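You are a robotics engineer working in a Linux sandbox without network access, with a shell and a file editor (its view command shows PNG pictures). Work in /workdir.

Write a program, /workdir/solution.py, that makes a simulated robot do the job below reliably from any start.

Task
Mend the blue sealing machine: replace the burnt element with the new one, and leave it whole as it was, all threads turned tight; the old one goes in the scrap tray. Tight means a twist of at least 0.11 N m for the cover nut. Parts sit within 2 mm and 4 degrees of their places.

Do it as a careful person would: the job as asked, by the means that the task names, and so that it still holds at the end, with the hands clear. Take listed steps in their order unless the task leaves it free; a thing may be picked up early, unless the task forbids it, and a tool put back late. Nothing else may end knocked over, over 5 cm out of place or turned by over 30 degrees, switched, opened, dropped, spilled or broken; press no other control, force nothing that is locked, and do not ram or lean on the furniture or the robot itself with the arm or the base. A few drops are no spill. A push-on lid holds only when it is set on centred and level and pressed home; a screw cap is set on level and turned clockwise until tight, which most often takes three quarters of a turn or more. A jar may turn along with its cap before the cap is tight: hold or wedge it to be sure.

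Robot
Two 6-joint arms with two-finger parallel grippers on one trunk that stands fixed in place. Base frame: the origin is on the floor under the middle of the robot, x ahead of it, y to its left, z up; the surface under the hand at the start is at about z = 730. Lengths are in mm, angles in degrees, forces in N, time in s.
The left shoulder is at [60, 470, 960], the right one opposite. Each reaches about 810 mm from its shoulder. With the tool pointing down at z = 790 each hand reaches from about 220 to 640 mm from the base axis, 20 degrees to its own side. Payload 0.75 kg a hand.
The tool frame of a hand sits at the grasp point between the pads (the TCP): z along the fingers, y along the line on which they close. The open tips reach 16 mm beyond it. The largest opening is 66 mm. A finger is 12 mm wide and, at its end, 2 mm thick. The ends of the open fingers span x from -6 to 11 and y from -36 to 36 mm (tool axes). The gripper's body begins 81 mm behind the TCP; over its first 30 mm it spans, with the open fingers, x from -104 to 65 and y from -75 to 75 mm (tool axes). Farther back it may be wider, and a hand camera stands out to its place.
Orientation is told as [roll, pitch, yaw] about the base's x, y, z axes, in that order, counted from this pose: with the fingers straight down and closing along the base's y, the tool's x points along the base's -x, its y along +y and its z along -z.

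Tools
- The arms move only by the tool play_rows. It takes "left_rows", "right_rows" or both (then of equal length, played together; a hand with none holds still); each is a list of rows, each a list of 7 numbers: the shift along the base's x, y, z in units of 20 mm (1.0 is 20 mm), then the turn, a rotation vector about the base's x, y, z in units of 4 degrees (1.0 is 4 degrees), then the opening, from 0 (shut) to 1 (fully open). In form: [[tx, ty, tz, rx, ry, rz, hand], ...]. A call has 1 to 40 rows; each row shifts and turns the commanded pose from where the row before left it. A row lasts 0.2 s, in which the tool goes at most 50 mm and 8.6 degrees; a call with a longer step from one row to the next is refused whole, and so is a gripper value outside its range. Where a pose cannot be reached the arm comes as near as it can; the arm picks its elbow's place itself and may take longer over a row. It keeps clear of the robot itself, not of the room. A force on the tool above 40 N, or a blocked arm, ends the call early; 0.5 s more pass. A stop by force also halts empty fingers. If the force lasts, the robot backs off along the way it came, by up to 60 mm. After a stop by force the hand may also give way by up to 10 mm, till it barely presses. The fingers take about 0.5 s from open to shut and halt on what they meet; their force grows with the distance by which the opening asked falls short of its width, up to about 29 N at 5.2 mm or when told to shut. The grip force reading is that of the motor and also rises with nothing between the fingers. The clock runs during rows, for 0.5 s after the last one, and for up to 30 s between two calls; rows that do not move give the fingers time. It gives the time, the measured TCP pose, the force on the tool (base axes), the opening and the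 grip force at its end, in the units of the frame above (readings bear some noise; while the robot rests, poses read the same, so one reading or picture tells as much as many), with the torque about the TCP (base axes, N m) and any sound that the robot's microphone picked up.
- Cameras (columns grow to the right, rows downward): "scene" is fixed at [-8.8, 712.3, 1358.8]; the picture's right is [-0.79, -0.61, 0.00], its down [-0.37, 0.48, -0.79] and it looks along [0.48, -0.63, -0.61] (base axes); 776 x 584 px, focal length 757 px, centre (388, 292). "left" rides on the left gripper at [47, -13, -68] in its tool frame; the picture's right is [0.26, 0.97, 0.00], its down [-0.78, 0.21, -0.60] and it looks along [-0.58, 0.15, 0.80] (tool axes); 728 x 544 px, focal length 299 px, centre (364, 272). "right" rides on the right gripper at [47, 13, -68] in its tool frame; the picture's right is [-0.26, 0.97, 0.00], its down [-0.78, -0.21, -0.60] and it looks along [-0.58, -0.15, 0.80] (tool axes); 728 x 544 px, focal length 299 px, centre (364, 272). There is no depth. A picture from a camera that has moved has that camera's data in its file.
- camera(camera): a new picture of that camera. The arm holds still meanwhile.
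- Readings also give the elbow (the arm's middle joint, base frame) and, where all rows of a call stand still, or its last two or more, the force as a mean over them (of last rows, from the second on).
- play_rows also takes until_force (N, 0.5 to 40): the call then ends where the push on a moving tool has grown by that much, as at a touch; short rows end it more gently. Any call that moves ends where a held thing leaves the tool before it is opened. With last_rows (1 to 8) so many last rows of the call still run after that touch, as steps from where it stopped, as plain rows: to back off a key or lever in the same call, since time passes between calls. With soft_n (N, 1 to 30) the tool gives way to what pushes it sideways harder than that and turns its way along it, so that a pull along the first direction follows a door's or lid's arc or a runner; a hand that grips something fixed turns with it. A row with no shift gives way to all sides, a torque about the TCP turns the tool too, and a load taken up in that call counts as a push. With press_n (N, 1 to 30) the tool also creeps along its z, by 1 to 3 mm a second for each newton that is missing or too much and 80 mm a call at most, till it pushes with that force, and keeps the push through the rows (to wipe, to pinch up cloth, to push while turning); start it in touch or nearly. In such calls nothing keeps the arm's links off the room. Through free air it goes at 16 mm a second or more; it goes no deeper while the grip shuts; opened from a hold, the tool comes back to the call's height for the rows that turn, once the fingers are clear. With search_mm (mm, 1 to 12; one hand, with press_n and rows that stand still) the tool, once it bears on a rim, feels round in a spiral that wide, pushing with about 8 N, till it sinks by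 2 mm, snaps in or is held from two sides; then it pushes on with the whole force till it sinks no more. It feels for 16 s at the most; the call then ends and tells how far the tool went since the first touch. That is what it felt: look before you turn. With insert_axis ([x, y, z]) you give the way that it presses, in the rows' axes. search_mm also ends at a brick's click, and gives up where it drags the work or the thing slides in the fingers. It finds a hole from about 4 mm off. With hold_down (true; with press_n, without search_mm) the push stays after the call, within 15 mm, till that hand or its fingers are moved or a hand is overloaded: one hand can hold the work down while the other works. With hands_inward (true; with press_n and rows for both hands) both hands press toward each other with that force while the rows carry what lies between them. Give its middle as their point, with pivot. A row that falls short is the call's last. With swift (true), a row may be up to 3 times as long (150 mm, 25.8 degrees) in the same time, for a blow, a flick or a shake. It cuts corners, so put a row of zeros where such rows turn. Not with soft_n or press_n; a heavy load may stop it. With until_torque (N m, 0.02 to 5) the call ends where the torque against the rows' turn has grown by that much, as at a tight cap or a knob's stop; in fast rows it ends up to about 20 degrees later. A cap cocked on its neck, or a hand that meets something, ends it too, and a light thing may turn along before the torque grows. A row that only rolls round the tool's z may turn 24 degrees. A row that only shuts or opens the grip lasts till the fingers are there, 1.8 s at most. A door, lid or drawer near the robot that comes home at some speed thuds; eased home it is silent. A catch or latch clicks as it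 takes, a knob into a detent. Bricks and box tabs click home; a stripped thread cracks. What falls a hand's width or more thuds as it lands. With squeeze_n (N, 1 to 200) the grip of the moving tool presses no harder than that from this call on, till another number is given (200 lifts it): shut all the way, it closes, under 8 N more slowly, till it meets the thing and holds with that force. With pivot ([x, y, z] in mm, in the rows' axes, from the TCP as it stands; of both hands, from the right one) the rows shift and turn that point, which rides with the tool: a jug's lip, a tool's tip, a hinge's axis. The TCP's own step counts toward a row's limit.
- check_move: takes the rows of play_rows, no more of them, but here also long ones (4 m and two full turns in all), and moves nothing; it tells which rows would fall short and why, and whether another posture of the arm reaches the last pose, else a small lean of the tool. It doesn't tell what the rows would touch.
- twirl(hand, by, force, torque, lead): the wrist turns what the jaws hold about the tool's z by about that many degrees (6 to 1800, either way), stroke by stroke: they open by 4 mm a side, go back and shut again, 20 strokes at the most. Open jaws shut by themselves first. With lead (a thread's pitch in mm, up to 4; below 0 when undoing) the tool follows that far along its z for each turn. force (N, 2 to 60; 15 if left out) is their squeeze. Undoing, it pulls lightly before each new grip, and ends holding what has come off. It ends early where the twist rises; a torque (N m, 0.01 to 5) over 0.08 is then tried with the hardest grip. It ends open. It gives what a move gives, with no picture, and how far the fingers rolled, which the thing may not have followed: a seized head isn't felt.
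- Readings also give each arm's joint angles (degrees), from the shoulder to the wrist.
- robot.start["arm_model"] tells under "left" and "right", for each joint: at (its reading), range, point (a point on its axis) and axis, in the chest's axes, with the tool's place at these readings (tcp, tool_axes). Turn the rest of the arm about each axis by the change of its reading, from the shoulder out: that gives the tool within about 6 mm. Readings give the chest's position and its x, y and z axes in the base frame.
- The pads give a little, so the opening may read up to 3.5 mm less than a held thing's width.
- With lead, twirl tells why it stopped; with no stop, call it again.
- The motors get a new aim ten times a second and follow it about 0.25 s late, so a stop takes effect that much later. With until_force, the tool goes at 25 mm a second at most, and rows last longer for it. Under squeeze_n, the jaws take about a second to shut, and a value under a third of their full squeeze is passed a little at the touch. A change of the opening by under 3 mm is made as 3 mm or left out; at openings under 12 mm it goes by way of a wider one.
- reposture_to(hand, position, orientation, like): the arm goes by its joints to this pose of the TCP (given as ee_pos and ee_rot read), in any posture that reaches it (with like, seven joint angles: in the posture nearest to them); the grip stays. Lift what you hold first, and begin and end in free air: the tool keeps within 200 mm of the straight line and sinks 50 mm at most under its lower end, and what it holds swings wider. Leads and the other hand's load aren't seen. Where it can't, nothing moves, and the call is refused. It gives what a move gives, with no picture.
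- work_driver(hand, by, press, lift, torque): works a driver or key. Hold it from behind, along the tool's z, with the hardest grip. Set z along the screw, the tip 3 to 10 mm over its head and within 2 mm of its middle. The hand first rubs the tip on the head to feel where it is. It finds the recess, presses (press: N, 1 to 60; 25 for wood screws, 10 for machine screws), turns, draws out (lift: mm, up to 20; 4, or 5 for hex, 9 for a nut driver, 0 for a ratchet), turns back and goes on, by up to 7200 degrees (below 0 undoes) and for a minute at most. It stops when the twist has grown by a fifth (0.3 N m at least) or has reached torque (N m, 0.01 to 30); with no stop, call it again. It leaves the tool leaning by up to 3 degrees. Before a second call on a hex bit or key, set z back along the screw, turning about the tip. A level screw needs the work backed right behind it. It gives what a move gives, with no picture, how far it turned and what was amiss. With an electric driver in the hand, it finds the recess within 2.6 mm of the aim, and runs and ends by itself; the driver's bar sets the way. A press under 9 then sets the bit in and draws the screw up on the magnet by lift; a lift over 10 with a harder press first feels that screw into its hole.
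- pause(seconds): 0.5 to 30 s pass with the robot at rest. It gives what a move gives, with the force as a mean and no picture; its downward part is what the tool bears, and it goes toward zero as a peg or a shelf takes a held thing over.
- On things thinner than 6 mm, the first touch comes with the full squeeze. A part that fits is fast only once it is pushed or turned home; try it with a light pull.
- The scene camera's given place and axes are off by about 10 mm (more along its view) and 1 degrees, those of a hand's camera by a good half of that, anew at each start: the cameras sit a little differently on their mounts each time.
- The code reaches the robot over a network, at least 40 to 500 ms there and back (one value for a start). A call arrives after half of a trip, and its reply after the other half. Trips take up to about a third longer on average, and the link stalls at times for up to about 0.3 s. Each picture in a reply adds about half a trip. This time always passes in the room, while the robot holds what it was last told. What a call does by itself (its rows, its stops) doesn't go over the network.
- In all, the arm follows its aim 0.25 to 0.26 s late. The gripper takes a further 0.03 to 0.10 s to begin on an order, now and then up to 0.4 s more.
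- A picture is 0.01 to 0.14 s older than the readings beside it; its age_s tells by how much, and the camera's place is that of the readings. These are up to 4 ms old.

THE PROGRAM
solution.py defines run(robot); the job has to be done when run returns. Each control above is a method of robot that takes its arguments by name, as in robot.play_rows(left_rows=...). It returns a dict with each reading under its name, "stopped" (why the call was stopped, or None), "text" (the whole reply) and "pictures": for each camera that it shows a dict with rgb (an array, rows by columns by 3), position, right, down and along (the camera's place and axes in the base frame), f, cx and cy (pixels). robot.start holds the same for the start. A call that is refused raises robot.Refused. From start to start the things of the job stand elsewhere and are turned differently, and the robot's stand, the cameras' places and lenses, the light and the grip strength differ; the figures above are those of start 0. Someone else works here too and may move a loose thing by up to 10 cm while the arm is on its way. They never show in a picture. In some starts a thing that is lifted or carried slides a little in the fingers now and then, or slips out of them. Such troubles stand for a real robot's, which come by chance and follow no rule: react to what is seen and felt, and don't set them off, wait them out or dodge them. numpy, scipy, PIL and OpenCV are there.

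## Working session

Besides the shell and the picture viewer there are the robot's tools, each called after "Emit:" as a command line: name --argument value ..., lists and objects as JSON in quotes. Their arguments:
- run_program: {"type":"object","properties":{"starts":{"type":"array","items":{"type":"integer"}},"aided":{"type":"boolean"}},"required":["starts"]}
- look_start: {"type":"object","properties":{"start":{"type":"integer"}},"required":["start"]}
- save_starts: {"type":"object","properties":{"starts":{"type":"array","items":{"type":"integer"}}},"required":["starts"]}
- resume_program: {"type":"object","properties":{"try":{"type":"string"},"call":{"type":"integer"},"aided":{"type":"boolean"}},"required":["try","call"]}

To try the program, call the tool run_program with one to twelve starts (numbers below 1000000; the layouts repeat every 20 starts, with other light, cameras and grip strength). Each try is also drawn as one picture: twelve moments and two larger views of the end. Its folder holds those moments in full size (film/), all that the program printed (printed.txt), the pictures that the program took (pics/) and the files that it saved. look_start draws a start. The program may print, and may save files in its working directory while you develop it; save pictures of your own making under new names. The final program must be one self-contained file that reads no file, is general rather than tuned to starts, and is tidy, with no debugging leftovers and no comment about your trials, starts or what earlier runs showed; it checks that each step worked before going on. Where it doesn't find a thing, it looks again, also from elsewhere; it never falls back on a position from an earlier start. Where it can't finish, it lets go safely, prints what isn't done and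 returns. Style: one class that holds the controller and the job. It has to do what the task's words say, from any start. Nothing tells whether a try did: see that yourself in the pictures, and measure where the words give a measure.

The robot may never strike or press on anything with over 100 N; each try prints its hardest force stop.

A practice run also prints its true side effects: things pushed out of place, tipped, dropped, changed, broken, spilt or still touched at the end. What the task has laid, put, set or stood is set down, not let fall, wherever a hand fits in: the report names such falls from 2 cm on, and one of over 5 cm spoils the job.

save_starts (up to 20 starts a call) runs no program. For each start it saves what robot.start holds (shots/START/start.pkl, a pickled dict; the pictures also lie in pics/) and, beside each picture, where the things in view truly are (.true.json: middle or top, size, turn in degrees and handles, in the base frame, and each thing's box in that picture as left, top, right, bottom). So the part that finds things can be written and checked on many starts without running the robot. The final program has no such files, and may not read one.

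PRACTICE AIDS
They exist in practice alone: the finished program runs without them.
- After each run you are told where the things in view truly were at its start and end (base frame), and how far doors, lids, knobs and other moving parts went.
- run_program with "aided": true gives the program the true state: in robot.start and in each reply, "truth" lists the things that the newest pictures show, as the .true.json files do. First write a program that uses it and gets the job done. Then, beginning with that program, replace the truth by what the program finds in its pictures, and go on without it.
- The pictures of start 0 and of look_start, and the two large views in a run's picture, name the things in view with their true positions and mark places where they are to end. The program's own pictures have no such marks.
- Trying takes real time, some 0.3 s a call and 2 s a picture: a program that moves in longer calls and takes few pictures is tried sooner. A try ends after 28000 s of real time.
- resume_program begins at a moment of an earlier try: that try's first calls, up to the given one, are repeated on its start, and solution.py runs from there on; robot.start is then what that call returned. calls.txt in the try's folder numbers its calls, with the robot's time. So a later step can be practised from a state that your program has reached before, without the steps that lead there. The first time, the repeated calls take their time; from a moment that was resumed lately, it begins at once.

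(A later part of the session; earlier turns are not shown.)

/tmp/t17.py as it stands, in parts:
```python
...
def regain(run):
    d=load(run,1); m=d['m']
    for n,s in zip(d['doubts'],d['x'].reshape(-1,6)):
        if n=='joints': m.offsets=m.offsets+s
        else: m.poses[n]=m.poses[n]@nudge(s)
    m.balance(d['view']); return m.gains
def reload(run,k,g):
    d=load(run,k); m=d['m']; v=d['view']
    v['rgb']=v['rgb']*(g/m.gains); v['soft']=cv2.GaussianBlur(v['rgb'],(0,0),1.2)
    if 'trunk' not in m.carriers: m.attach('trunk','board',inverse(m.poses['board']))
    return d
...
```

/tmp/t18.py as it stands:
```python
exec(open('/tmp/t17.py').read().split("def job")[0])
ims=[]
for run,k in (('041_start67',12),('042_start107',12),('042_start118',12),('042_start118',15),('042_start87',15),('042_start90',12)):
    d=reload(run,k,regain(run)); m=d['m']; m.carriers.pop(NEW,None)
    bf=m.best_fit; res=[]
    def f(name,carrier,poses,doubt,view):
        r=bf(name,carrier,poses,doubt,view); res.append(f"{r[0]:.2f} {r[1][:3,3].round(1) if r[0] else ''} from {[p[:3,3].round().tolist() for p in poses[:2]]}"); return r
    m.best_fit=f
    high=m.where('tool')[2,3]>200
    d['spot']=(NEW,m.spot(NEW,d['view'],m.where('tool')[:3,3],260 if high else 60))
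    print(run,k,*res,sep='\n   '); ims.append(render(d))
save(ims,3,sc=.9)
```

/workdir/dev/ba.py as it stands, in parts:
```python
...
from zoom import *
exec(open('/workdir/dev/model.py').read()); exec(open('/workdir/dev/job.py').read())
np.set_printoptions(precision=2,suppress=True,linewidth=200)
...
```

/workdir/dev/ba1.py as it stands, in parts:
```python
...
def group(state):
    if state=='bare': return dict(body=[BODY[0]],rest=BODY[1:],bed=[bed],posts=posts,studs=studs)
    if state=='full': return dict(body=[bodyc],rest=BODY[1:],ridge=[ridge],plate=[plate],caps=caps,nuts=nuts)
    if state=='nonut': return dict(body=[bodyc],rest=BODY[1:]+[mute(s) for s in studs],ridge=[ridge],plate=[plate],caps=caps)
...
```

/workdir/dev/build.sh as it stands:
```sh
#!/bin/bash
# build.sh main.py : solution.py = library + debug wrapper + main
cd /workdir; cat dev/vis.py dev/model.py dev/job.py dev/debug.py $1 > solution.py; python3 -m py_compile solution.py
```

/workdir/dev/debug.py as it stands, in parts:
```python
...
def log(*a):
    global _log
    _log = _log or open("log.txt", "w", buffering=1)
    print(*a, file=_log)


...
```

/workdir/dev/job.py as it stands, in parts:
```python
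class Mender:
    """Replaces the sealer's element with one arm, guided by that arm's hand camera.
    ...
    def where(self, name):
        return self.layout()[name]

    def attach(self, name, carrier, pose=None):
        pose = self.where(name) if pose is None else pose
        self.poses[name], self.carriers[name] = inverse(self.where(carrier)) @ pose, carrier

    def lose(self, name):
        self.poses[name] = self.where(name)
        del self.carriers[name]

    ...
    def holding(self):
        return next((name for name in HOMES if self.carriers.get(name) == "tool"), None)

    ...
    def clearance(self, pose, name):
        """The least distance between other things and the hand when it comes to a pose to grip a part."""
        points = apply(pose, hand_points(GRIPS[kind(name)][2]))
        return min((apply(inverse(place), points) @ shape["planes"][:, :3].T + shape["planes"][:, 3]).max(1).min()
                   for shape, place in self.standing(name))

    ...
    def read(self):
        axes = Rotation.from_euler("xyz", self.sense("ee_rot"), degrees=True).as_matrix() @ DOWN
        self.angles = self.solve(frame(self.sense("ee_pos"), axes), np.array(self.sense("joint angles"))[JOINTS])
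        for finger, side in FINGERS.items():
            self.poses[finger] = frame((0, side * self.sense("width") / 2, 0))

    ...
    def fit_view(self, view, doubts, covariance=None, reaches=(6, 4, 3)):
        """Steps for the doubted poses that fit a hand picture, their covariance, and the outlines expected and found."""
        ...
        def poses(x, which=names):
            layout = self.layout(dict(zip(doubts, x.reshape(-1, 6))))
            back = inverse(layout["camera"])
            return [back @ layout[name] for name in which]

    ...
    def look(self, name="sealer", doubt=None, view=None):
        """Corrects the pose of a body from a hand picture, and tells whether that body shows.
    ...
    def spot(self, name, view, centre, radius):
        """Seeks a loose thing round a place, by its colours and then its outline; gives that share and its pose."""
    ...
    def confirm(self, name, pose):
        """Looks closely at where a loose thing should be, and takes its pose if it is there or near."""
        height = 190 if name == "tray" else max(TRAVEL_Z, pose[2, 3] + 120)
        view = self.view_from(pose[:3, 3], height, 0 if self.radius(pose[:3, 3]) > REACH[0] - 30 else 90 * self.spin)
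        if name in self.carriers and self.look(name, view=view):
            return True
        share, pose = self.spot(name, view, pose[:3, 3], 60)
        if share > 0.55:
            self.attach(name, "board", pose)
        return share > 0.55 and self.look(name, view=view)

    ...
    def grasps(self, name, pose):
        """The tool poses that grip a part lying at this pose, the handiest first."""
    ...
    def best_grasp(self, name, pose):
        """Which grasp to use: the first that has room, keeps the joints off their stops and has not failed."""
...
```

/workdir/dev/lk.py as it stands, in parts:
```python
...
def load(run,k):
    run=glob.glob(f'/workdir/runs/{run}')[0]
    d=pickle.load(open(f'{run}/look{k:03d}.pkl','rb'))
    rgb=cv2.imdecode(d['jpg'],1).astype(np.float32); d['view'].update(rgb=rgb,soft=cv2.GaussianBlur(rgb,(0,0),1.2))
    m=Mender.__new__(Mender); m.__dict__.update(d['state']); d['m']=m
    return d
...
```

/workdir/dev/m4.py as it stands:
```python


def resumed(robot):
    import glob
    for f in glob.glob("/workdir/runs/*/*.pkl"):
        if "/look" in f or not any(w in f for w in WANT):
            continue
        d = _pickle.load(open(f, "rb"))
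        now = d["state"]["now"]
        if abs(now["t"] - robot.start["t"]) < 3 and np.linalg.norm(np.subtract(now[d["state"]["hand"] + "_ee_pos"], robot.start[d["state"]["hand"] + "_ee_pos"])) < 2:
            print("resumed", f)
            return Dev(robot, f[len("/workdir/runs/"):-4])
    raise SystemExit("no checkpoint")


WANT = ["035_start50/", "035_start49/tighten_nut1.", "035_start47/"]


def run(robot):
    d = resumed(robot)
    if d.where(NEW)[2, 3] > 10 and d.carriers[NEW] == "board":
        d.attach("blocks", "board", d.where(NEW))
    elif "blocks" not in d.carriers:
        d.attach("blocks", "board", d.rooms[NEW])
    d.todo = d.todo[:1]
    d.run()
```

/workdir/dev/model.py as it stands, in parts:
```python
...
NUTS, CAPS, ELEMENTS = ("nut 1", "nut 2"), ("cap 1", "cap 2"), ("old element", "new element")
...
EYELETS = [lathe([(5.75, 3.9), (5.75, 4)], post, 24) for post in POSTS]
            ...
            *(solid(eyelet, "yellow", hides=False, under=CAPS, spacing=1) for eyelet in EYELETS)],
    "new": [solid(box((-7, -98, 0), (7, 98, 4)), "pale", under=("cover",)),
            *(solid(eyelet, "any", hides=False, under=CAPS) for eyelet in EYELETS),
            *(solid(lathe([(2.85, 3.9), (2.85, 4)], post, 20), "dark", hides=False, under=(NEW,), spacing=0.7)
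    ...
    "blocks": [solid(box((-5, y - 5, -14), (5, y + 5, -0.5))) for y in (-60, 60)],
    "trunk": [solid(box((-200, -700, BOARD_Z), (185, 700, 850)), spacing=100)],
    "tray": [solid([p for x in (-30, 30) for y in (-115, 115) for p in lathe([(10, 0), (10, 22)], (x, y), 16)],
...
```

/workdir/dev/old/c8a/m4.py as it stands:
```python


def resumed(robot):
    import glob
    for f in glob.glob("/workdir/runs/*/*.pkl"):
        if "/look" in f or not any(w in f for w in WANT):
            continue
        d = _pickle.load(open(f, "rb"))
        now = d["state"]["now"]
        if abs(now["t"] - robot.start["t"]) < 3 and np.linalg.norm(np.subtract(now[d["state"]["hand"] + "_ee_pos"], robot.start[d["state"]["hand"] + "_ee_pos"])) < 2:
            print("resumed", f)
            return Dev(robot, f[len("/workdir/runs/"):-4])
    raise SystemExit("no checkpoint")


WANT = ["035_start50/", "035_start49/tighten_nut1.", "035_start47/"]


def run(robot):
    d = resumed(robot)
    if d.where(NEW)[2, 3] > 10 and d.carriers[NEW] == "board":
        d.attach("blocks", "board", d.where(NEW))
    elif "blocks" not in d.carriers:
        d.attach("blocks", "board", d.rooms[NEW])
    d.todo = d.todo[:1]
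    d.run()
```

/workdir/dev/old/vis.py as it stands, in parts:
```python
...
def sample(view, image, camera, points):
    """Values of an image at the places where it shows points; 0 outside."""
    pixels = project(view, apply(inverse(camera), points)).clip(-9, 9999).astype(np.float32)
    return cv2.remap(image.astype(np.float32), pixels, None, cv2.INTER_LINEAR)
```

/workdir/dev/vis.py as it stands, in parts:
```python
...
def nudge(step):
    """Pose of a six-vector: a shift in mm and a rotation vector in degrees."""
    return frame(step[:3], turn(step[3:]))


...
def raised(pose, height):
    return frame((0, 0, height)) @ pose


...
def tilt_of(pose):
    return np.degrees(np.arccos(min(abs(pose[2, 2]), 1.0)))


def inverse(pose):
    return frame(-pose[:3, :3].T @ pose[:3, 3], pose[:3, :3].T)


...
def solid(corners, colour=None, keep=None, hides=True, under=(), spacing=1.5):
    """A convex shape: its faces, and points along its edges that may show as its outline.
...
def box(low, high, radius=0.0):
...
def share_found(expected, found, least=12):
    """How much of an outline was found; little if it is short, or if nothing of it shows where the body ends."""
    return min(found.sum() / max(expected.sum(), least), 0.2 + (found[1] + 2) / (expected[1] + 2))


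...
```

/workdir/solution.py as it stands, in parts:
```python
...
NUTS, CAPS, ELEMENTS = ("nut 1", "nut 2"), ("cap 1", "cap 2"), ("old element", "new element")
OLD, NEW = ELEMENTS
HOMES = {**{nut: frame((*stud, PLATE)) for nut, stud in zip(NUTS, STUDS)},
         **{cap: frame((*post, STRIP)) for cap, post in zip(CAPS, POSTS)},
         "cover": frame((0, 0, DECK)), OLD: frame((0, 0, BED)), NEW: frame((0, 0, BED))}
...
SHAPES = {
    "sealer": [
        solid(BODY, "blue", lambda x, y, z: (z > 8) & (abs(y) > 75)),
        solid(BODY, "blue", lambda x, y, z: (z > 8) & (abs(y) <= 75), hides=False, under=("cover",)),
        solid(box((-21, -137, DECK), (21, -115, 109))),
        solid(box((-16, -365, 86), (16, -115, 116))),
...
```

View /tmp/a.png

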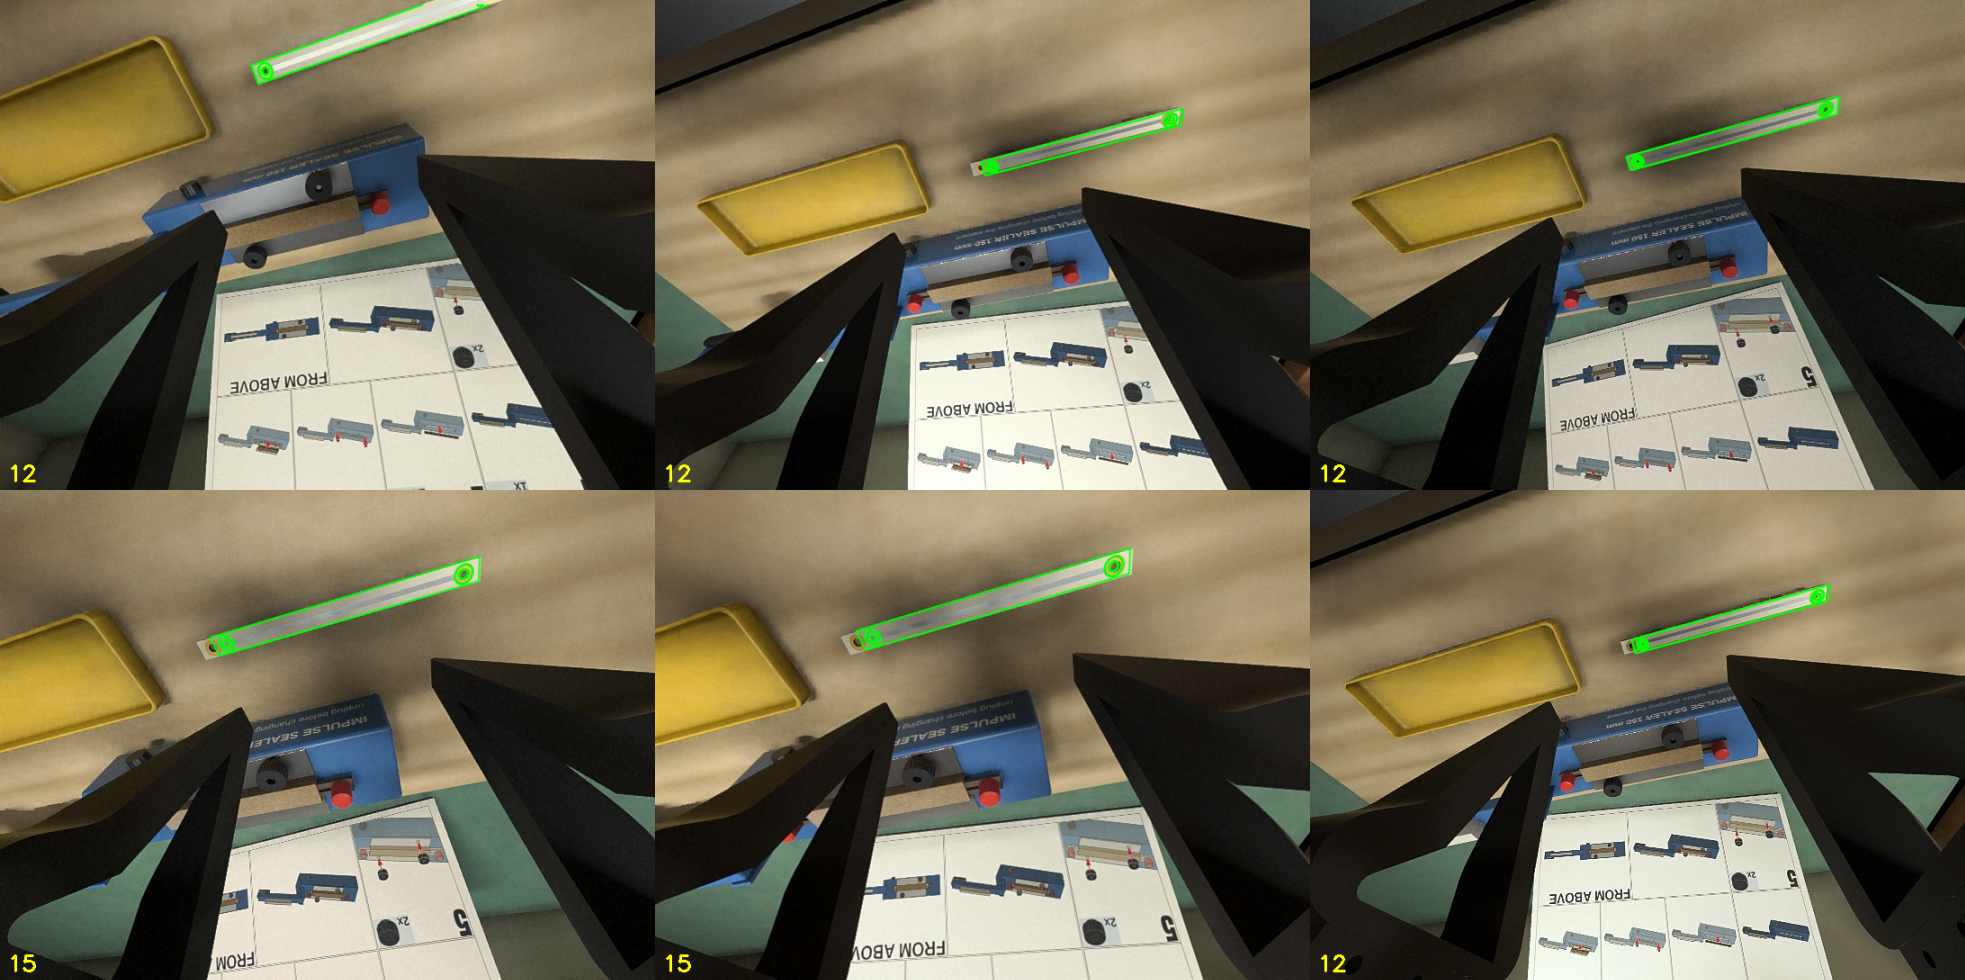

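```bash
cd /workdir; cat > /tmp/t19.py <<'EOF'
exec(open('/tmp/t17.py').read().split("def job")[0])
base=list(SHAPES['new'])
top=solid(box((-7,-98,3.9),(7,98,4)),'pale',hides=False,under=('cover',))
V={'box/any':base,'top/any':[{**base[0],'colour':None},top]+base[1:],
   'top/notpale':[{**base[0],'colour':None},top]+[{**s,'colour':'not pale'} for s in base[1:3]]+base[3:]}
def job(run):
    g=regain(run); out=[]
    L=open(f'/workdir/runs/{run}/log.txt').read()
    for mm in re.finditer(r'^look (\d+) .*new element:([0-9.]+)/(\d+)',L,re.M):
        k=int(mm.group(1))
        if float(mm.group(2))<.4 or int(mm.group(3))<60: continue
        row=[]
        for name,S in V.items():
            SHAPES['new']=S
            d=reload(run,k,g); m=d['m']
            steps,_,o=m.fit_view(d['view'],d['doubts'])
            e,f=o[NEW]; z=(m.poses[NEW]@nudge(steps[NEW]))[2,3] if m.carriers[NEW]!='tool' else steps[NEW][2]
            row+=[share_found(e,f),(f[1]+2)/(e[1]+2),z,steps[NEW][0]]
        out.append((m.carriers[NEW]+('near' if m.where('tool')[2,3]<100 and m.carriers[NEW]=='board' else ''),row))
    return out
if __name__=='__main__':
    runs=[f.split('/')[-2] for f in sorted(glob.glob('/workdir/runs/042_*/log.txt')+glob.glob('/workdir/runs/041_*/log.txt')) if '88' not in f and '99' not in f]
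    with Pool(2) as p: R=sum(p.map(job,runs),[])
    print(list(V))
    for c in ('board','boardnear','tool','sealer'):
        A=np.array([r for k,r in R if k==c]); print(c,len(A)); print(np.percentile(A,(0,10,50,90,100),axis=0).round(2))
EOF
time OMP_NUM_THREADS=1 python3 /tmp/t19.py
```

```text
['box/any', 'top/any', 'top/notpale']
board 42
[[ 0.61  0.8  14.05 -0.36  0.9   0.8  13.91 -0.49  0.92  0.83 13.92 -0.5 ]
 [ 0.82  0.83 14.35 -0.06  0.91  0.83 14.25 -0.3   0.96  0.88 14.27 -0.3 ]
 [ 0.92  0.89 14.87  0.05  0.94  0.9  14.69 -0.13  0.98  0.94 14.72 -0.13]
 [ 0.96  0.94 15.21  0.19  0.97  0.94 15.2   0.06  0.99  0.98 15.2   0.06]
 [ 0.98  0.96 15.53  0.43  0.98  0.95 15.4   0.1   1.    1.   15.41  0.09]]
boardnear 60
[[ 0.74  0.55 11.48 -0.91  0.74  0.55 12.42 -1.19  0.74  0.55 12.42 -1.19]
 [ 0.77  0.6  12.76 -0.41  0.79  0.66 13.42 -0.56  0.79  0.66 13.42 -0.56]
 [ 0.87  0.71 14.22  0.02  0.91  0.83 14.31 -0.04  0.9   0.82 14.31 -0.04]
 [ 0.96  0.94 15.02  0.44  0.97  0.97 14.87  0.36  0.97  0.94 14.87  0.37]
 [ 0.98  0.98 15.68  1.21  0.98  0.99 15.52  0.78  0.98  0.98 15.52  0.78]]
tool 22
[[ 0.59  0.39 -0.28 -0.51  0.65  0.45 -0.24 -0.61  0.63  0.43 -0.37 -0.61]
 [ 0.71  0.52  0.25 -0.4   0.75  0.61  0.42 -0.35  0.66  0.52  0.41 -0.44]
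 [ 0.8   0.69  0.78  0.05  0.82  0.72  1.01 -0.06  0.82  0.69  1.01 -0.06]
 [ 0.9   0.81  1.48  0.6   0.92  0.86  2.    0.36  0.92  0.86  1.99  0.36]
 [ 0.94  0.94  1.66  1.18  0.94  0.94  2.44  0.57  0.95  0.95  2.44  0.57]]
sealer 20
[[ 0.61  0.82 62.69 -0.28  0.96  0.95 62.91 -0.81  0.99  0.97 62.92 -0.81]
 [ 0.66  0.86 62.73 -0.13  0.97  0.97 62.93 -0.78  0.99  0.99 62.93 -0.78]
 [ 0.8   0.88 62.95  0.38  0.98  0.99 63.24 -0.17  1.    1.   63.25 -0.17]
 [ 0.96  0.91 63.23  0.83  0.99  1.   63.57  0.39  1.    1.   63.57  0.39]
 [ 0.96  0.99 63.29  0.93  0.99  1.   63.74  0.55  1.    1.   63.73  0.55]]
real	0m42.339s
user	1m12.744s
sys	0m1.945s
```

```bash
cd /workdir; python3 - <<'EOF'
p='dev/model.py'; s=open(p).read()
s=s.replace('''    "new": [solid(box((-7, -98, 0), (7, 98, 4)), "pale", under=("cover",)),
            *(solid(eyelet, "any", hides=False, under=CAPS) for eyelet in EYELETS),''','''    "new": [solid(box((-7, -98, 0), (7, 98, 4))),
            solid(box((-7, -98, 3.9), (7, 98, 4)), "pale", hides=False, under=("cover",)),
            *(solid(eyelet, "not pale", hides=False, under=CAPS) for eyelet in EYELETS),''')
open(p,'w').write(s)
EOF
python3 /tmp/t18.py; time OMP_NUM_THREADS=1 python3 /tmp/t17.py
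```

```text
041_start67
   12
   0.41 [-115.    95.4    6. ] from [[-117.0, 89.0, 0.0], [-23.0, -57.0, 59.0]]
   0.88 [-115.1  109.4   12.2] from [[-117.0, 90.0, 14.0], [-114.0, 110.0, 14.0]]
   0.88 [-115.1  109.    11. ] from [[-117.0, 90.0, 3.0], [33.0, -82.0, 62.0]]
042_start107
   12
   0.71 [-111.5  115.1    3.1] from [[-110.0, 113.0, 0.0], [-110.0, 137.0, 0.0]]
   0.92 [-115.   109.4   13.1] from [[-115.0, 110.0, 14.0], [-115.0, 128.0, 14.0]]
   0.74 [-111.8  108.1    3.9] from [[-111.0, 113.0, 1.0], [-25.0, -17.0, 48.0]]
042_start118
   12
   0.78 [-113.8  113.4    8.2] from [[-111.0, 114.0, 0.0], [-111.0, 137.0, 0.0]]
   0.93 [-115.5  110.4   13.4] from [[-116.0, 114.0, 14.0], [-23.0, 135.0, 71.0]]
   0.93 [-115.3  110.3   13. ] from [[-114.0, 114.0, 11.0], [-74.0, -166.0, 23.0]]
042_start118
   15
   0.79 [-114.5  112.3    8.5] from [[-114.0, 103.0, 0.0], [-112.0, 135.0, 0.0]]
   0.98 [-115.5  110.2   13.6] from [[-117.0, 109.0, 14.0], [-116.0, 128.0, 14.0]]
   0.98 [-115.5  110.5   13.6] from [[-115.0, 108.0, 8.0], [-117.0, 132.0, 14.0]]
042_start87
   15
   0.79 [-113.9  112.6    9.9] from [[-113.0, 105.0, 0.0], [-112.0, 134.0, 0.0]]
   0.98 [-114.9  110.4   15.2] from [[-116.0, 108.0, 14.0], [-113.0, 175.0, 14.0]]
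   0.98 [-114.9  110.7   15.1] from [[-115.0, 107.0, 14.0], [-116.0, 132.0, 19.0]]
042_start90
   12
   0.67 [-110.4  117.4    1.7] from [[-110.0, 114.0, 0.0], [-110.0, 133.0, 0.0]]
   0.91 [-114.4  110.5   13.9] from [[-114.0, 113.0, 14.0], [-114.0, 144.0, 14.0]]
   0.90 [-114.   110.1   12.6] from [[-113.0, 130.0, 9.0], [-109.0, 113.0, 1.0]]
041 51 g=[1.03 0.99 0.96] 12H:0.86 15L:0.98
041 52 g=[1.03 1.   0.95] 12H:0.86 15L:0.99
041 53 g=[0.99 1.   1.01] 12H:0.86 15L:0.98
041 54 g=[1.02 1.   0.95] 12H:0.86 15L:0.96
041 55 g=[1.01 1.   0.99] 12H:0.86 15L:0.96
041 56 g=[1.04 1.   0.93] 12H:0.86 15L:0.96
041 57 g=[0.98 1.   1.04] 15H:0.86 18L:0.94
041 59 g=[0.97 1.02 1.03] 12H:0.88 15L:0.99
041 67 g=[1.   1.02 0.96] 12H:0.88 15H:0.31 BAD[ 201. -199.    0.] 18H:0.96 21L:1.00
041 68 g=[0.99 1.   1.05] 12H:0.87 15L:0.98
041 70 g=[0.97 1.02 1.05] 12H:0.94 15L:0.99
041 78 g=[0.95 1.03 1.07] 12H:0.88 15L:0.99
042 107 g=[0.99 1.02 0.99] 12H:0.92 15L:0.98
042 118 g=[1.05 0.99 0.93] 12H:0.93 15L:0.98
042 61 g=[1.   1.01 0.98] 12H:0.87 15L:0.96
042 62 g=[0.98 1.01 1.04] 12H:0.87 15L:0.98
042 63 g=[0.99 1.   1.03] 12H:0.87 15L:0.97
042 64 g=[0.99 1.02 0.98] 12H:0.86 15L:0.96
042 65 g=[0.98 1.01 1.02] 12H:0.91 15L:0.98
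042 87 g=[0.99 1.01 1.  ] 12H:0.93 15L:0.98
042 88 g=[1.01 0.99 1.01] 12H:0.92 15H:0.96 18L:1.00 21H:0.26 BAD[  16. -254.  133.]
042 90 g=[0.97 1.02 1.04] 12H:0.91 15L:0.96
042 98 g=[0.98 1.   1.05] 12H:0.93 15L:0.99
042 99 g=[0.95 1.02 1.08] 12H:0.91 15H:0.89 18L:0.99 21H:0.16 BAD[  -1. -239.  148.]
real	1m54.256s
user	3m32.162s
sys	0m5.970s
```

```bash
cd /workdir; cat > /tmp/t20.py <<'EOF'
exec(open('/tmp/t17.py').read().split("def job")[0])
import random
def job(run):
    g=regain(run); out=[]; random.seed(run)
    L=open(f'/workdir/runs/{run}/log.txt').read()
    ks=[]
    for mm in re.finditer(r'^(look|spot) (\d+) \[(\d+)\]',L,re.M):
        k=int(mm.group(2))
        if k<20: continue
        st=pickle.load(open(f'/workdir/runs/{run}/look{k:03d}.pkl','rb'))['state']; m=Mender.__new__(Mender); m.__dict__.update(st)
        if m.where('tool')[2,3]>135 and not m.holding() and all(n in m.carriers for n in HOMES): ks.append(k)
    for k in random.sample(ks,min(5,len(ks))):
        for name in (NEW,OLD,'cover','nut 1','cap 2'):
            d=reload(run,k,g); m=d['m']; true=m.where(name); car=m.carriers[name]
            covered=(name in ELEMENTS and car=='sealer' and m.carriers['cover']=='sealer')
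            m.lose(name)
            high=m.where('tool')[2,3]>200
            share,pose=m.spot(name,d['view'],m.where('tool')[:3,3],260 if high else 100)
            ok=pose is not None and np.linalg.norm(pose[:3,3]-true[:3,3])<6
            out.append((name,ok,share))
            if not ok and share>.45: print(run,k,name,car,f'{share:.2f}',pose[:3,3].round(),round(tilt_of(pose)),'true',true[:3,3].round(),flush=True)
    return out
if __name__=='__main__':
    runs=['042_start'+s for s in ('87','90','118','61','62','63','64','65')]+['041_start70','041_start55']
    with Pool(2) as p: R=sum(p.map(job,runs),[])
    for n in (NEW,OLD,'cover','nut 1','cap 2'):
        print(n,'right',np.sort([s for k,o,s in R if k==n and o]).round(2),'\n   wrong',np.sort([s for k,o,s in R if k==n and not o and s>.3]).round(2))
EOF
time OMP_NUM_THREADS=1 timeout 570 python3 /tmp/t20.py
```

```text
042_start87 114 old element board 0.65 [ -81. -108.   18.] 10 true [-120. -167.    4.]
042_start90 111 cap 2 board 0.95 [-223.   20.    0.] 0 true [-168.   82.    0.]
042_start90 121 old element board 0.62 [ -82. -156.   10.] 5 true [-117. -157.    4.]
042_start64 106 new element sealer 0.61 [-5. -2. 68.] 0 true [-1.  0. 63.]
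042_start62 134 cap 2 sealer 0.99 [  3. -83.  62.] 0 true [ -1. -85.  68.]
042_start62 53 old element sealer 0.46 [-52. 486.   0.] 0 true [-1.  1. 63.]
042_start62 53 cover sealer 0.52 [73.  7. 29.] 23 true [-2.  1. 57.]
042_start62 53 cap 2 sealer 0.75 [-3. 97. 79.] 0 true [ -1. -87.  67.]
042_start64 105 old element board 0.49 [89. 66. 47.] 17 true [-118. -174.    4.]
042_start65 152 cap 2 sealer 1.00 [  4. -84.  61.] 0 true [ -1. -87.  69.]
041_start70 67 old element sealer 0.52 [-151. -137.   -6.] 5 true [-10.  -1.  63.]
042_start63 84 nut 1 board 0.50 [-115.  196.    5.] 0 true [-167.   42.    0.]
041_start70 136 old element board 0.46 [-150. -206.    1.] 7 true [-120. -171.    4.]
041_start55 53 old element sealer 0.53 [111.   5.   0.] 0 true [ 0.  1. 63.]
041_start55 142 nut 1 sealer 0.65 [  2. -57.  84.] 0 true [-29.  45.  58.]
new element right [0.87 0.87 0.87 0.89 0.92 0.93 0.95 0.96 0.97 0.99 0.99 1.  ] 
   wrong [0.3  0.32 0.61]
old element right [0.66 0.84 0.92 0.93 0.94 0.94 0.95 0.95 0.98 0.99] 
   wrong [0.31 0.34 0.35 0.37 0.42 0.44 0.46 0.46 0.49 0.52 0.53 0.62 0.65]
cover right [0.71 0.76 0.78 0.78 0.84 0.88 0.9  0.92 0.93 0.98 0.99 0.99 0.99 0.99 1.   1.  ] 
   wrong [0.3  0.31 0.32 0.33 0.33 0.34 0.34 0.34 0.35 0.36 0.36 0.36 0.37 0.37 0.37 0.37 0.39 0.42 0.44 0.44 0.52]
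nut 1 right [0.74 0.78 0.81 0.83 0.84 0.84 0.86 0.87 0.87 0.88 0.89 0.92 0.93 0.94 0.94 0.97 0.98 1.   1.  ] 
   wrong [0.3  0.32 0.32 0.32 0.5  0.65]
cap 2 right [0.71 0.74 0.77 0.81 0.85 0.85 0.9  0.9  0.91 0.91 0.92 0.94 0.94 0.95 0.96 0.96 0.97 0.97 0.98 0.98 0.98 0.99 0.99 0.99 0.99 1.   1.   1.   1.  ] 
   wrong [0.75 0.95 0.99 1.  ]
real	4m30.240s
user	7m23.505s
sys	0m9.658s
```

```bash
cd /workdir; sed -i 's/        if share > 0.55:\n            self.attach(name, "board", pose)/X/' dev/job.py; python3 - <<'EOF'
p='/workdir/dev/job.py'; s=open(p).read()
s=s.replace('''        if share > 0.55:
            self.attach(name, "board", pose)
        return share > 0.55 and self.look(name, view=view)''','''        if share < 0.66:
            return False
        self.attach(name, "board", pose)
        return self.look(name, view=view)''')
open(p,'w').write(s)
EOF
cat > /tmp/t21.py <<'EOF'
exec(open('/workdir/dev/lk.py').read().split("if __name__")[0])
order=[('survey_newelement','nut 1'),('park_nut1','nut 2'),('park_nut2','cover'),('park_cover','cap 1'),('park_cap1','cap 2'),('park_cap2',OLD),('scrap_oldelement',NEW),('fit_newelement','cap 1'),('fit_cap1','cap 2'),('fit_cap2','cover'),('fit_cover','nut 1'),('tighten_nut1','nut 2')]
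for run in ('041_start51','041_start52','041_start54','041_start70','041_start59','042_start118','042_start61','042_start64','042_start62'):
    out=[]
    for ck,name in order:
        m=Mender.__new__(Mender); m.__dict__.update(pickle.load(open(f'/workdir/runs/{run}/{ck}.pkl','rb'))['state'])
        m.attach('trunk','board',inverse(m.poses['board']))
        pose=m.where(name)
        if name in NUTS and m.carriers[name]=='sealer': pose=raised(pose,6)
        w=m.best_grasp(name,pose); x=(m.poses['board']@pose)[0,3]
        out.append(f"{name[:3]}{name[-1]}@{x:.0f}:{w}/{m.clearance(m.grasps(name,pose)[w],name):.1f}")
    print(run[9:],' '.join(out))
EOF
python3 /tmp/t21.py
```

```text
51 nut1@349:0/11.7 nut2@405:0/9.4 covr@376:0/5.0 cap1@375:0/3.0 cap2@377:1/6.8 oldt@377:0/3.5 newt@262:1/0.9 cap1@299:0/14.3 cap2@298:0/17.4 covr@367:0/38.9 nut1@303:0/13.7 nut2@304:0/11.4
52 nut1@350:0/11.8 nut2@405:0/9.4 covr@377:0/5.0 cap1@377:0/3.0 cap2@377:1/6.8 oldt@378:0/3.5 newt@264:0/3.2 cap1@306:0/13.3 cap2@224:17/12.2 covr@371:0/37.1 nut1@305:0/12.3 nut2@303:0/13.2
54 nut1@346:0/11.9 nut2@400:0/9.4 covr@373:0/5.0 cap1@375:0/3.0 cap2@370:1/6.8 oldt@373:0/3.5 newt@262:0/1.1 cap1@300:0/14.1 cap2@221:17/12.5 covr@370:0/35.7 nut1@301:0/13.7 nut2@302:0/10.1
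70 nut1@415:0/11.9 nut2@462:0/9.4 covr@432:0/5.0 cap1@427:0/3.0 cap2@438:1/6.8 oldt@432:0/3.5 newt@331:0/8.3 cap1@364:0/10.5 cap2@275:0/20.9 covr@347:0/18.7 nut1@290:0/12.4 nut2@283:0/23.4
59 nut1@421:0/11.8 nut2@470:0/9.4 covr@443:0/5.0 cap1@445:0/3.0 cap2@442:1/6.8 oldt@443:0/3.5 newt@338:0/8.3 cap1@372:0/13.6 cap2@370:0/15.3 covr@327:0/17.9 nut1@295:0/14.9 nut2@292:0/20.1
118 nut1@390:0/11.9 nut2@447:0/9.9 covr@417:0/5.0 cap1@413:0/3.0 cap2@421:1/6.8 oldt@418:0/3.5 newt@300:0/8.3 cap1@232:6/8.6 cap2@235:6/6.6 covr@324:0/22.1 nut1@251:17/18.5 nut2@205:6/7.7
61 nut1@353:0/11.8 nut2@407:0/8.5 covr@380:0/5.0 cap1@381:0/3.0 cap2@378:1/6.8 oldt@381:0/3.5 newt@267:0/6.7 cap1@302:0/16.9 cap2@304:0/17.5 covr@374:0/36.7 nut1@226:17/12.3 nut2@204:17/7.9
64 nut1@357:0/11.8 nut2@413:0/9.5 covr@385:0/5.0 cap1@383:0/3.0 cap2@384:1/6.8 oldt@386:0/3.5 newt@269:0/8.3 cap1@213:17/7.9 cap2@307:0/18.4 covr@374:0/37.2 nut1@217:17/12.7 nut2@222:17/14.0
62 nut1@355:0/11.8 nut2@409:0/8.5 covr@381:0/5.0 cap1@381:0/3.0 cap2@383:1/6.8 oldt@382:0/3.5 newt@268:0/7.7 cap1@305:0/18.7 cap2@305:0/18.0 covr@368:0/36.5 nut1@214:17/10.9 nut2@215:17/11.1
```

```bash
cd /workdir; sed -i 's/(185, 700, 850)/(180, 700, 850)/' dev/model.py; grep -h "checkpoint tighten_nut1" runs/042_start61/log.txt runs/042_start98/log.txt; grep -h "checkpoint fit_new" runs/042_start64/log.txt runs/042_start90/log.txt
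python3 - <<'EOF'
p='/workdir/dev/m4.py'; s=open(p).read()
s=s[:s.index('WANT = [')]+'''WANT = ["042_start61/tighten_nut1.", "042_start98/tighten_nut1.", "042_start64/fit_new", "042_start90/fit_new"]


def run(robot):
    d = resumed(robot)
    d.attach("trunk", "board", inverse(d.poses["board"]))
    d.todo = d.todo[:1] if d.todo[0][0] == "tighten" else d.todo[:2]
    d.run()
'''
open(p,'w').write(s)
EOF
bash dev/build.sh dev/m4.py
```

```text
== checkpoint tighten_nut1 561 1119.8
== checkpoint tighten_nut1 636 1345.3
== checkpoint fit_newelement 395 816.0
== checkpoint fit_newelement 391 777.2
```

Emit:
resume_program --try "042_start61" --call 561 --aided true

```text
start 61: the program ran to its end; ended at 1503 s after 208 calls; force stops 0; side effects: none; picture: runs/043_start61/film.png
truly, at the start (base frame, mm): new element middle [265.0, 350.0, 756.0], turned -90.0 degrees; non-stick cover middle [380.0, 240.0, 803.0], turned -90.0 degrees; terminal cap middle [380.0, 328.0, 815.0], turned -90.0 degrees; terminal cap middle [380.0, 152.0, 815.0], turned -90.0 degrees; cover nut middle [352.0, 282.0, 807.0], turned -90.0 degrees; cover nut middle [408.0, 198.0, 807.0], turned -90.0 degrees; burnt element middle [380.0, 240.0, 805.0], turned -90.0 degrees; scrap tray top [260.0, 70.0, 744.0], turned -90.0 degrees; sealing machine arm middle [380.0, -12.0, 843.0], turned to 178.0 degrees (shut 0.0, open 178.0); scrap tray middle [260.0, 70.0, 751.0], turned -90.0 degrees; sealer repair work board middle [305.0, 220.0, 742.0], turned -90.0 degrees; blue sealing machine middle [376.0, 240.0, 794.0], turned -90.0 degrees; sealer repair leaflet middle [628.0, 285.0, 863.0], turned -96.0 degrees
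truly, at the end (base frame, mm): new element middle [376.0, 242.0, 805.0], turned -88.0 degrees; non-stick cover middle [376.0, 241.0, 803.0], turned -88.0 degrees; terminal cap middle [372.0, 329.0, 815.0], turned -88.0 degrees; terminal cap middle [379.0, 154.0, 815.0], turned -89.0 degrees; cover nut middle [346.0, 282.0, 807.0], turned 118.0 degrees; cover nut middle [262.0, 243.0, 751.0], turned -88.0 degrees; burnt element middle [261.0, 69.0, 746.0], turned -90.0 degrees; scrap tray top [261.0, 70.0, 744.0], turned -90.0 degrees; sealer repair work board middle [305.0, 220.0, 742.0], turned -90.0 degrees; blue sealing machine middle [371.0, 241.0, 794.0], turned -88.0 degrees; scrap tray middle [261.0, 70.0, 751.0], turned -90.0 degrees; sealing machine arm middle [385.0, -11.0, 843.0], turned to 178.0 degrees (shut 0.0, open 178.0); sealer repair leaflet middle [628.0, 285.0, 863.0], turned -96.0 degrees
truly, parts that move: sealing machine arm turns from 0 (shut) to 178 (open) degrees: 178 at the start, 178 to 178 on the way, 178 at the end; kitchen scale tare button slides from 0 (shut) to 2 (open) mm: -0 at the start, -0 to -0 on the way, -0 at the end
resumed /workdir/runs/042_start61/tighten_nut1.pkl
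mishap t=1197 call 595 tighten nut 2 the nut 2 is not where it was
mishap t=1224 call 609 tighten nut 2 the nut 2 is not where it was
mishap t=1436 call 739 tighten nut 2 the nut 2 does not go on
mishap t=1462 call 755 tighten nut 2 the nut 2 is not where it was
mishap t=1478 call 761 tighten nut 2 the nut 2 is not where it was
mishap t=1497 call 767 tighten nut 2 the nut 2 is not where it was
Stopped because the nut 2 is not where it was. Not done: tighten nut 2
```

Emit:
resume_program --try "042_start90" --call 391 --aided true

```text
start 90: the program ran to its end; ended at 918 s after 80 calls; force stops 0; side effects: none; picture: runs/044_start90/film.png
truly, at the start (base frame, mm): new element middle [315.0, -50.0, 756.0], turned -90.0 degrees; non-stick cover middle [430.0, -160.0, 803.0], turned -90.0 degrees; terminal cap middle [430.0, -72.0, 815.0], turned -90.0 degrees; terminal cap middle [430.0, -248.0, 815.0], turned -90.0 degrees; cover nut middle [402.0, -118.0, 807.0], turned -90.0 degrees; cover nut middle [458.0, -202.0, 807.0], turned -90.0 degrees; burnt element middle [430.0, -160.0, 805.0], turned -90.0 degrees; scrap tray top [310.0, -330.0, 744.0], turned -90.0 degrees; blue sealing machine middle [425.0, -160.0, 794.0], turned -90.0 degrees; sealing machine arm middle [430.0, -413.0, 843.0], turned to 178.0 degrees (shut 0.0, open 178.0); sealer repair work board middle [355.0, -180.0, 742.0], turned -90.0 degrees; scrap tray middle [310.0, -330.0, 751.0], turned -90.0 degrees; sealer repair leaflet middle [695.0, -189.0, 863.0], turned -98.0 degrees
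truly, at the end (base frame, mm): new element middle [427.0, -161.0, 805.0], turned -89.0 degrees; non-stick cover middle [329.0, -543.0, 746.0], turned -88.0 degrees; terminal cap middle [424.0, -73.0, 815.0], turned -88.0 degrees; terminal cap middle [429.0, -249.0, 815.0], turned -88.0 degrees; cover nut middle [260.0, -123.0, 748.0], turned 153.0 degrees; cover nut middle [261.0, -171.0, 748.0], turned 143.0 degrees; burnt element middle [313.0, -317.0, 746.0], turned -90.0 degrees; scrap tray top [310.0, -330.0, 744.0], turned -90.0 degrees; blue sealing machine middle [422.0, -161.0, 794.0], turned -88.0 degrees; sealer repair work board middle [355.0, -180.0, 742.0], turned -90.0 degrees; sealing machine arm middle [433.0, -413.0, 843.0], turned to 178.0 degrees (shut 0.0, open 178.0); scrap tray middle [310.0, -330.0, 751.0], turned -90.0 degrees; sealer repair leaflet middle [695.0, -189.0, 863.0], turned -98.0 degrees; kitchen scale tare button middle [514.0, 445.0, 779.0], slid to -0.0 (shut 0.0, open 2.0); marker pen middle [510.0, 630.0, 769.0], turned -172.0 degrees; kitchen scale middle [600.0, 500.0, 769.0], turned -90.0 degrees
truly, parts that move: sealing machine arm turns from 0 (shut) to 178 (open) degrees: 178 at the start, 178 to 178 on the way, 178 at the end; kitchen scale tare button slides from 0 (shut) to 2 (open) mm: -0 at the start, -0 to -0 on the way, -0 at the end
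resumed /workdir/runs/042_start90/fit_newelement.pkl
The sealer is mended.
```

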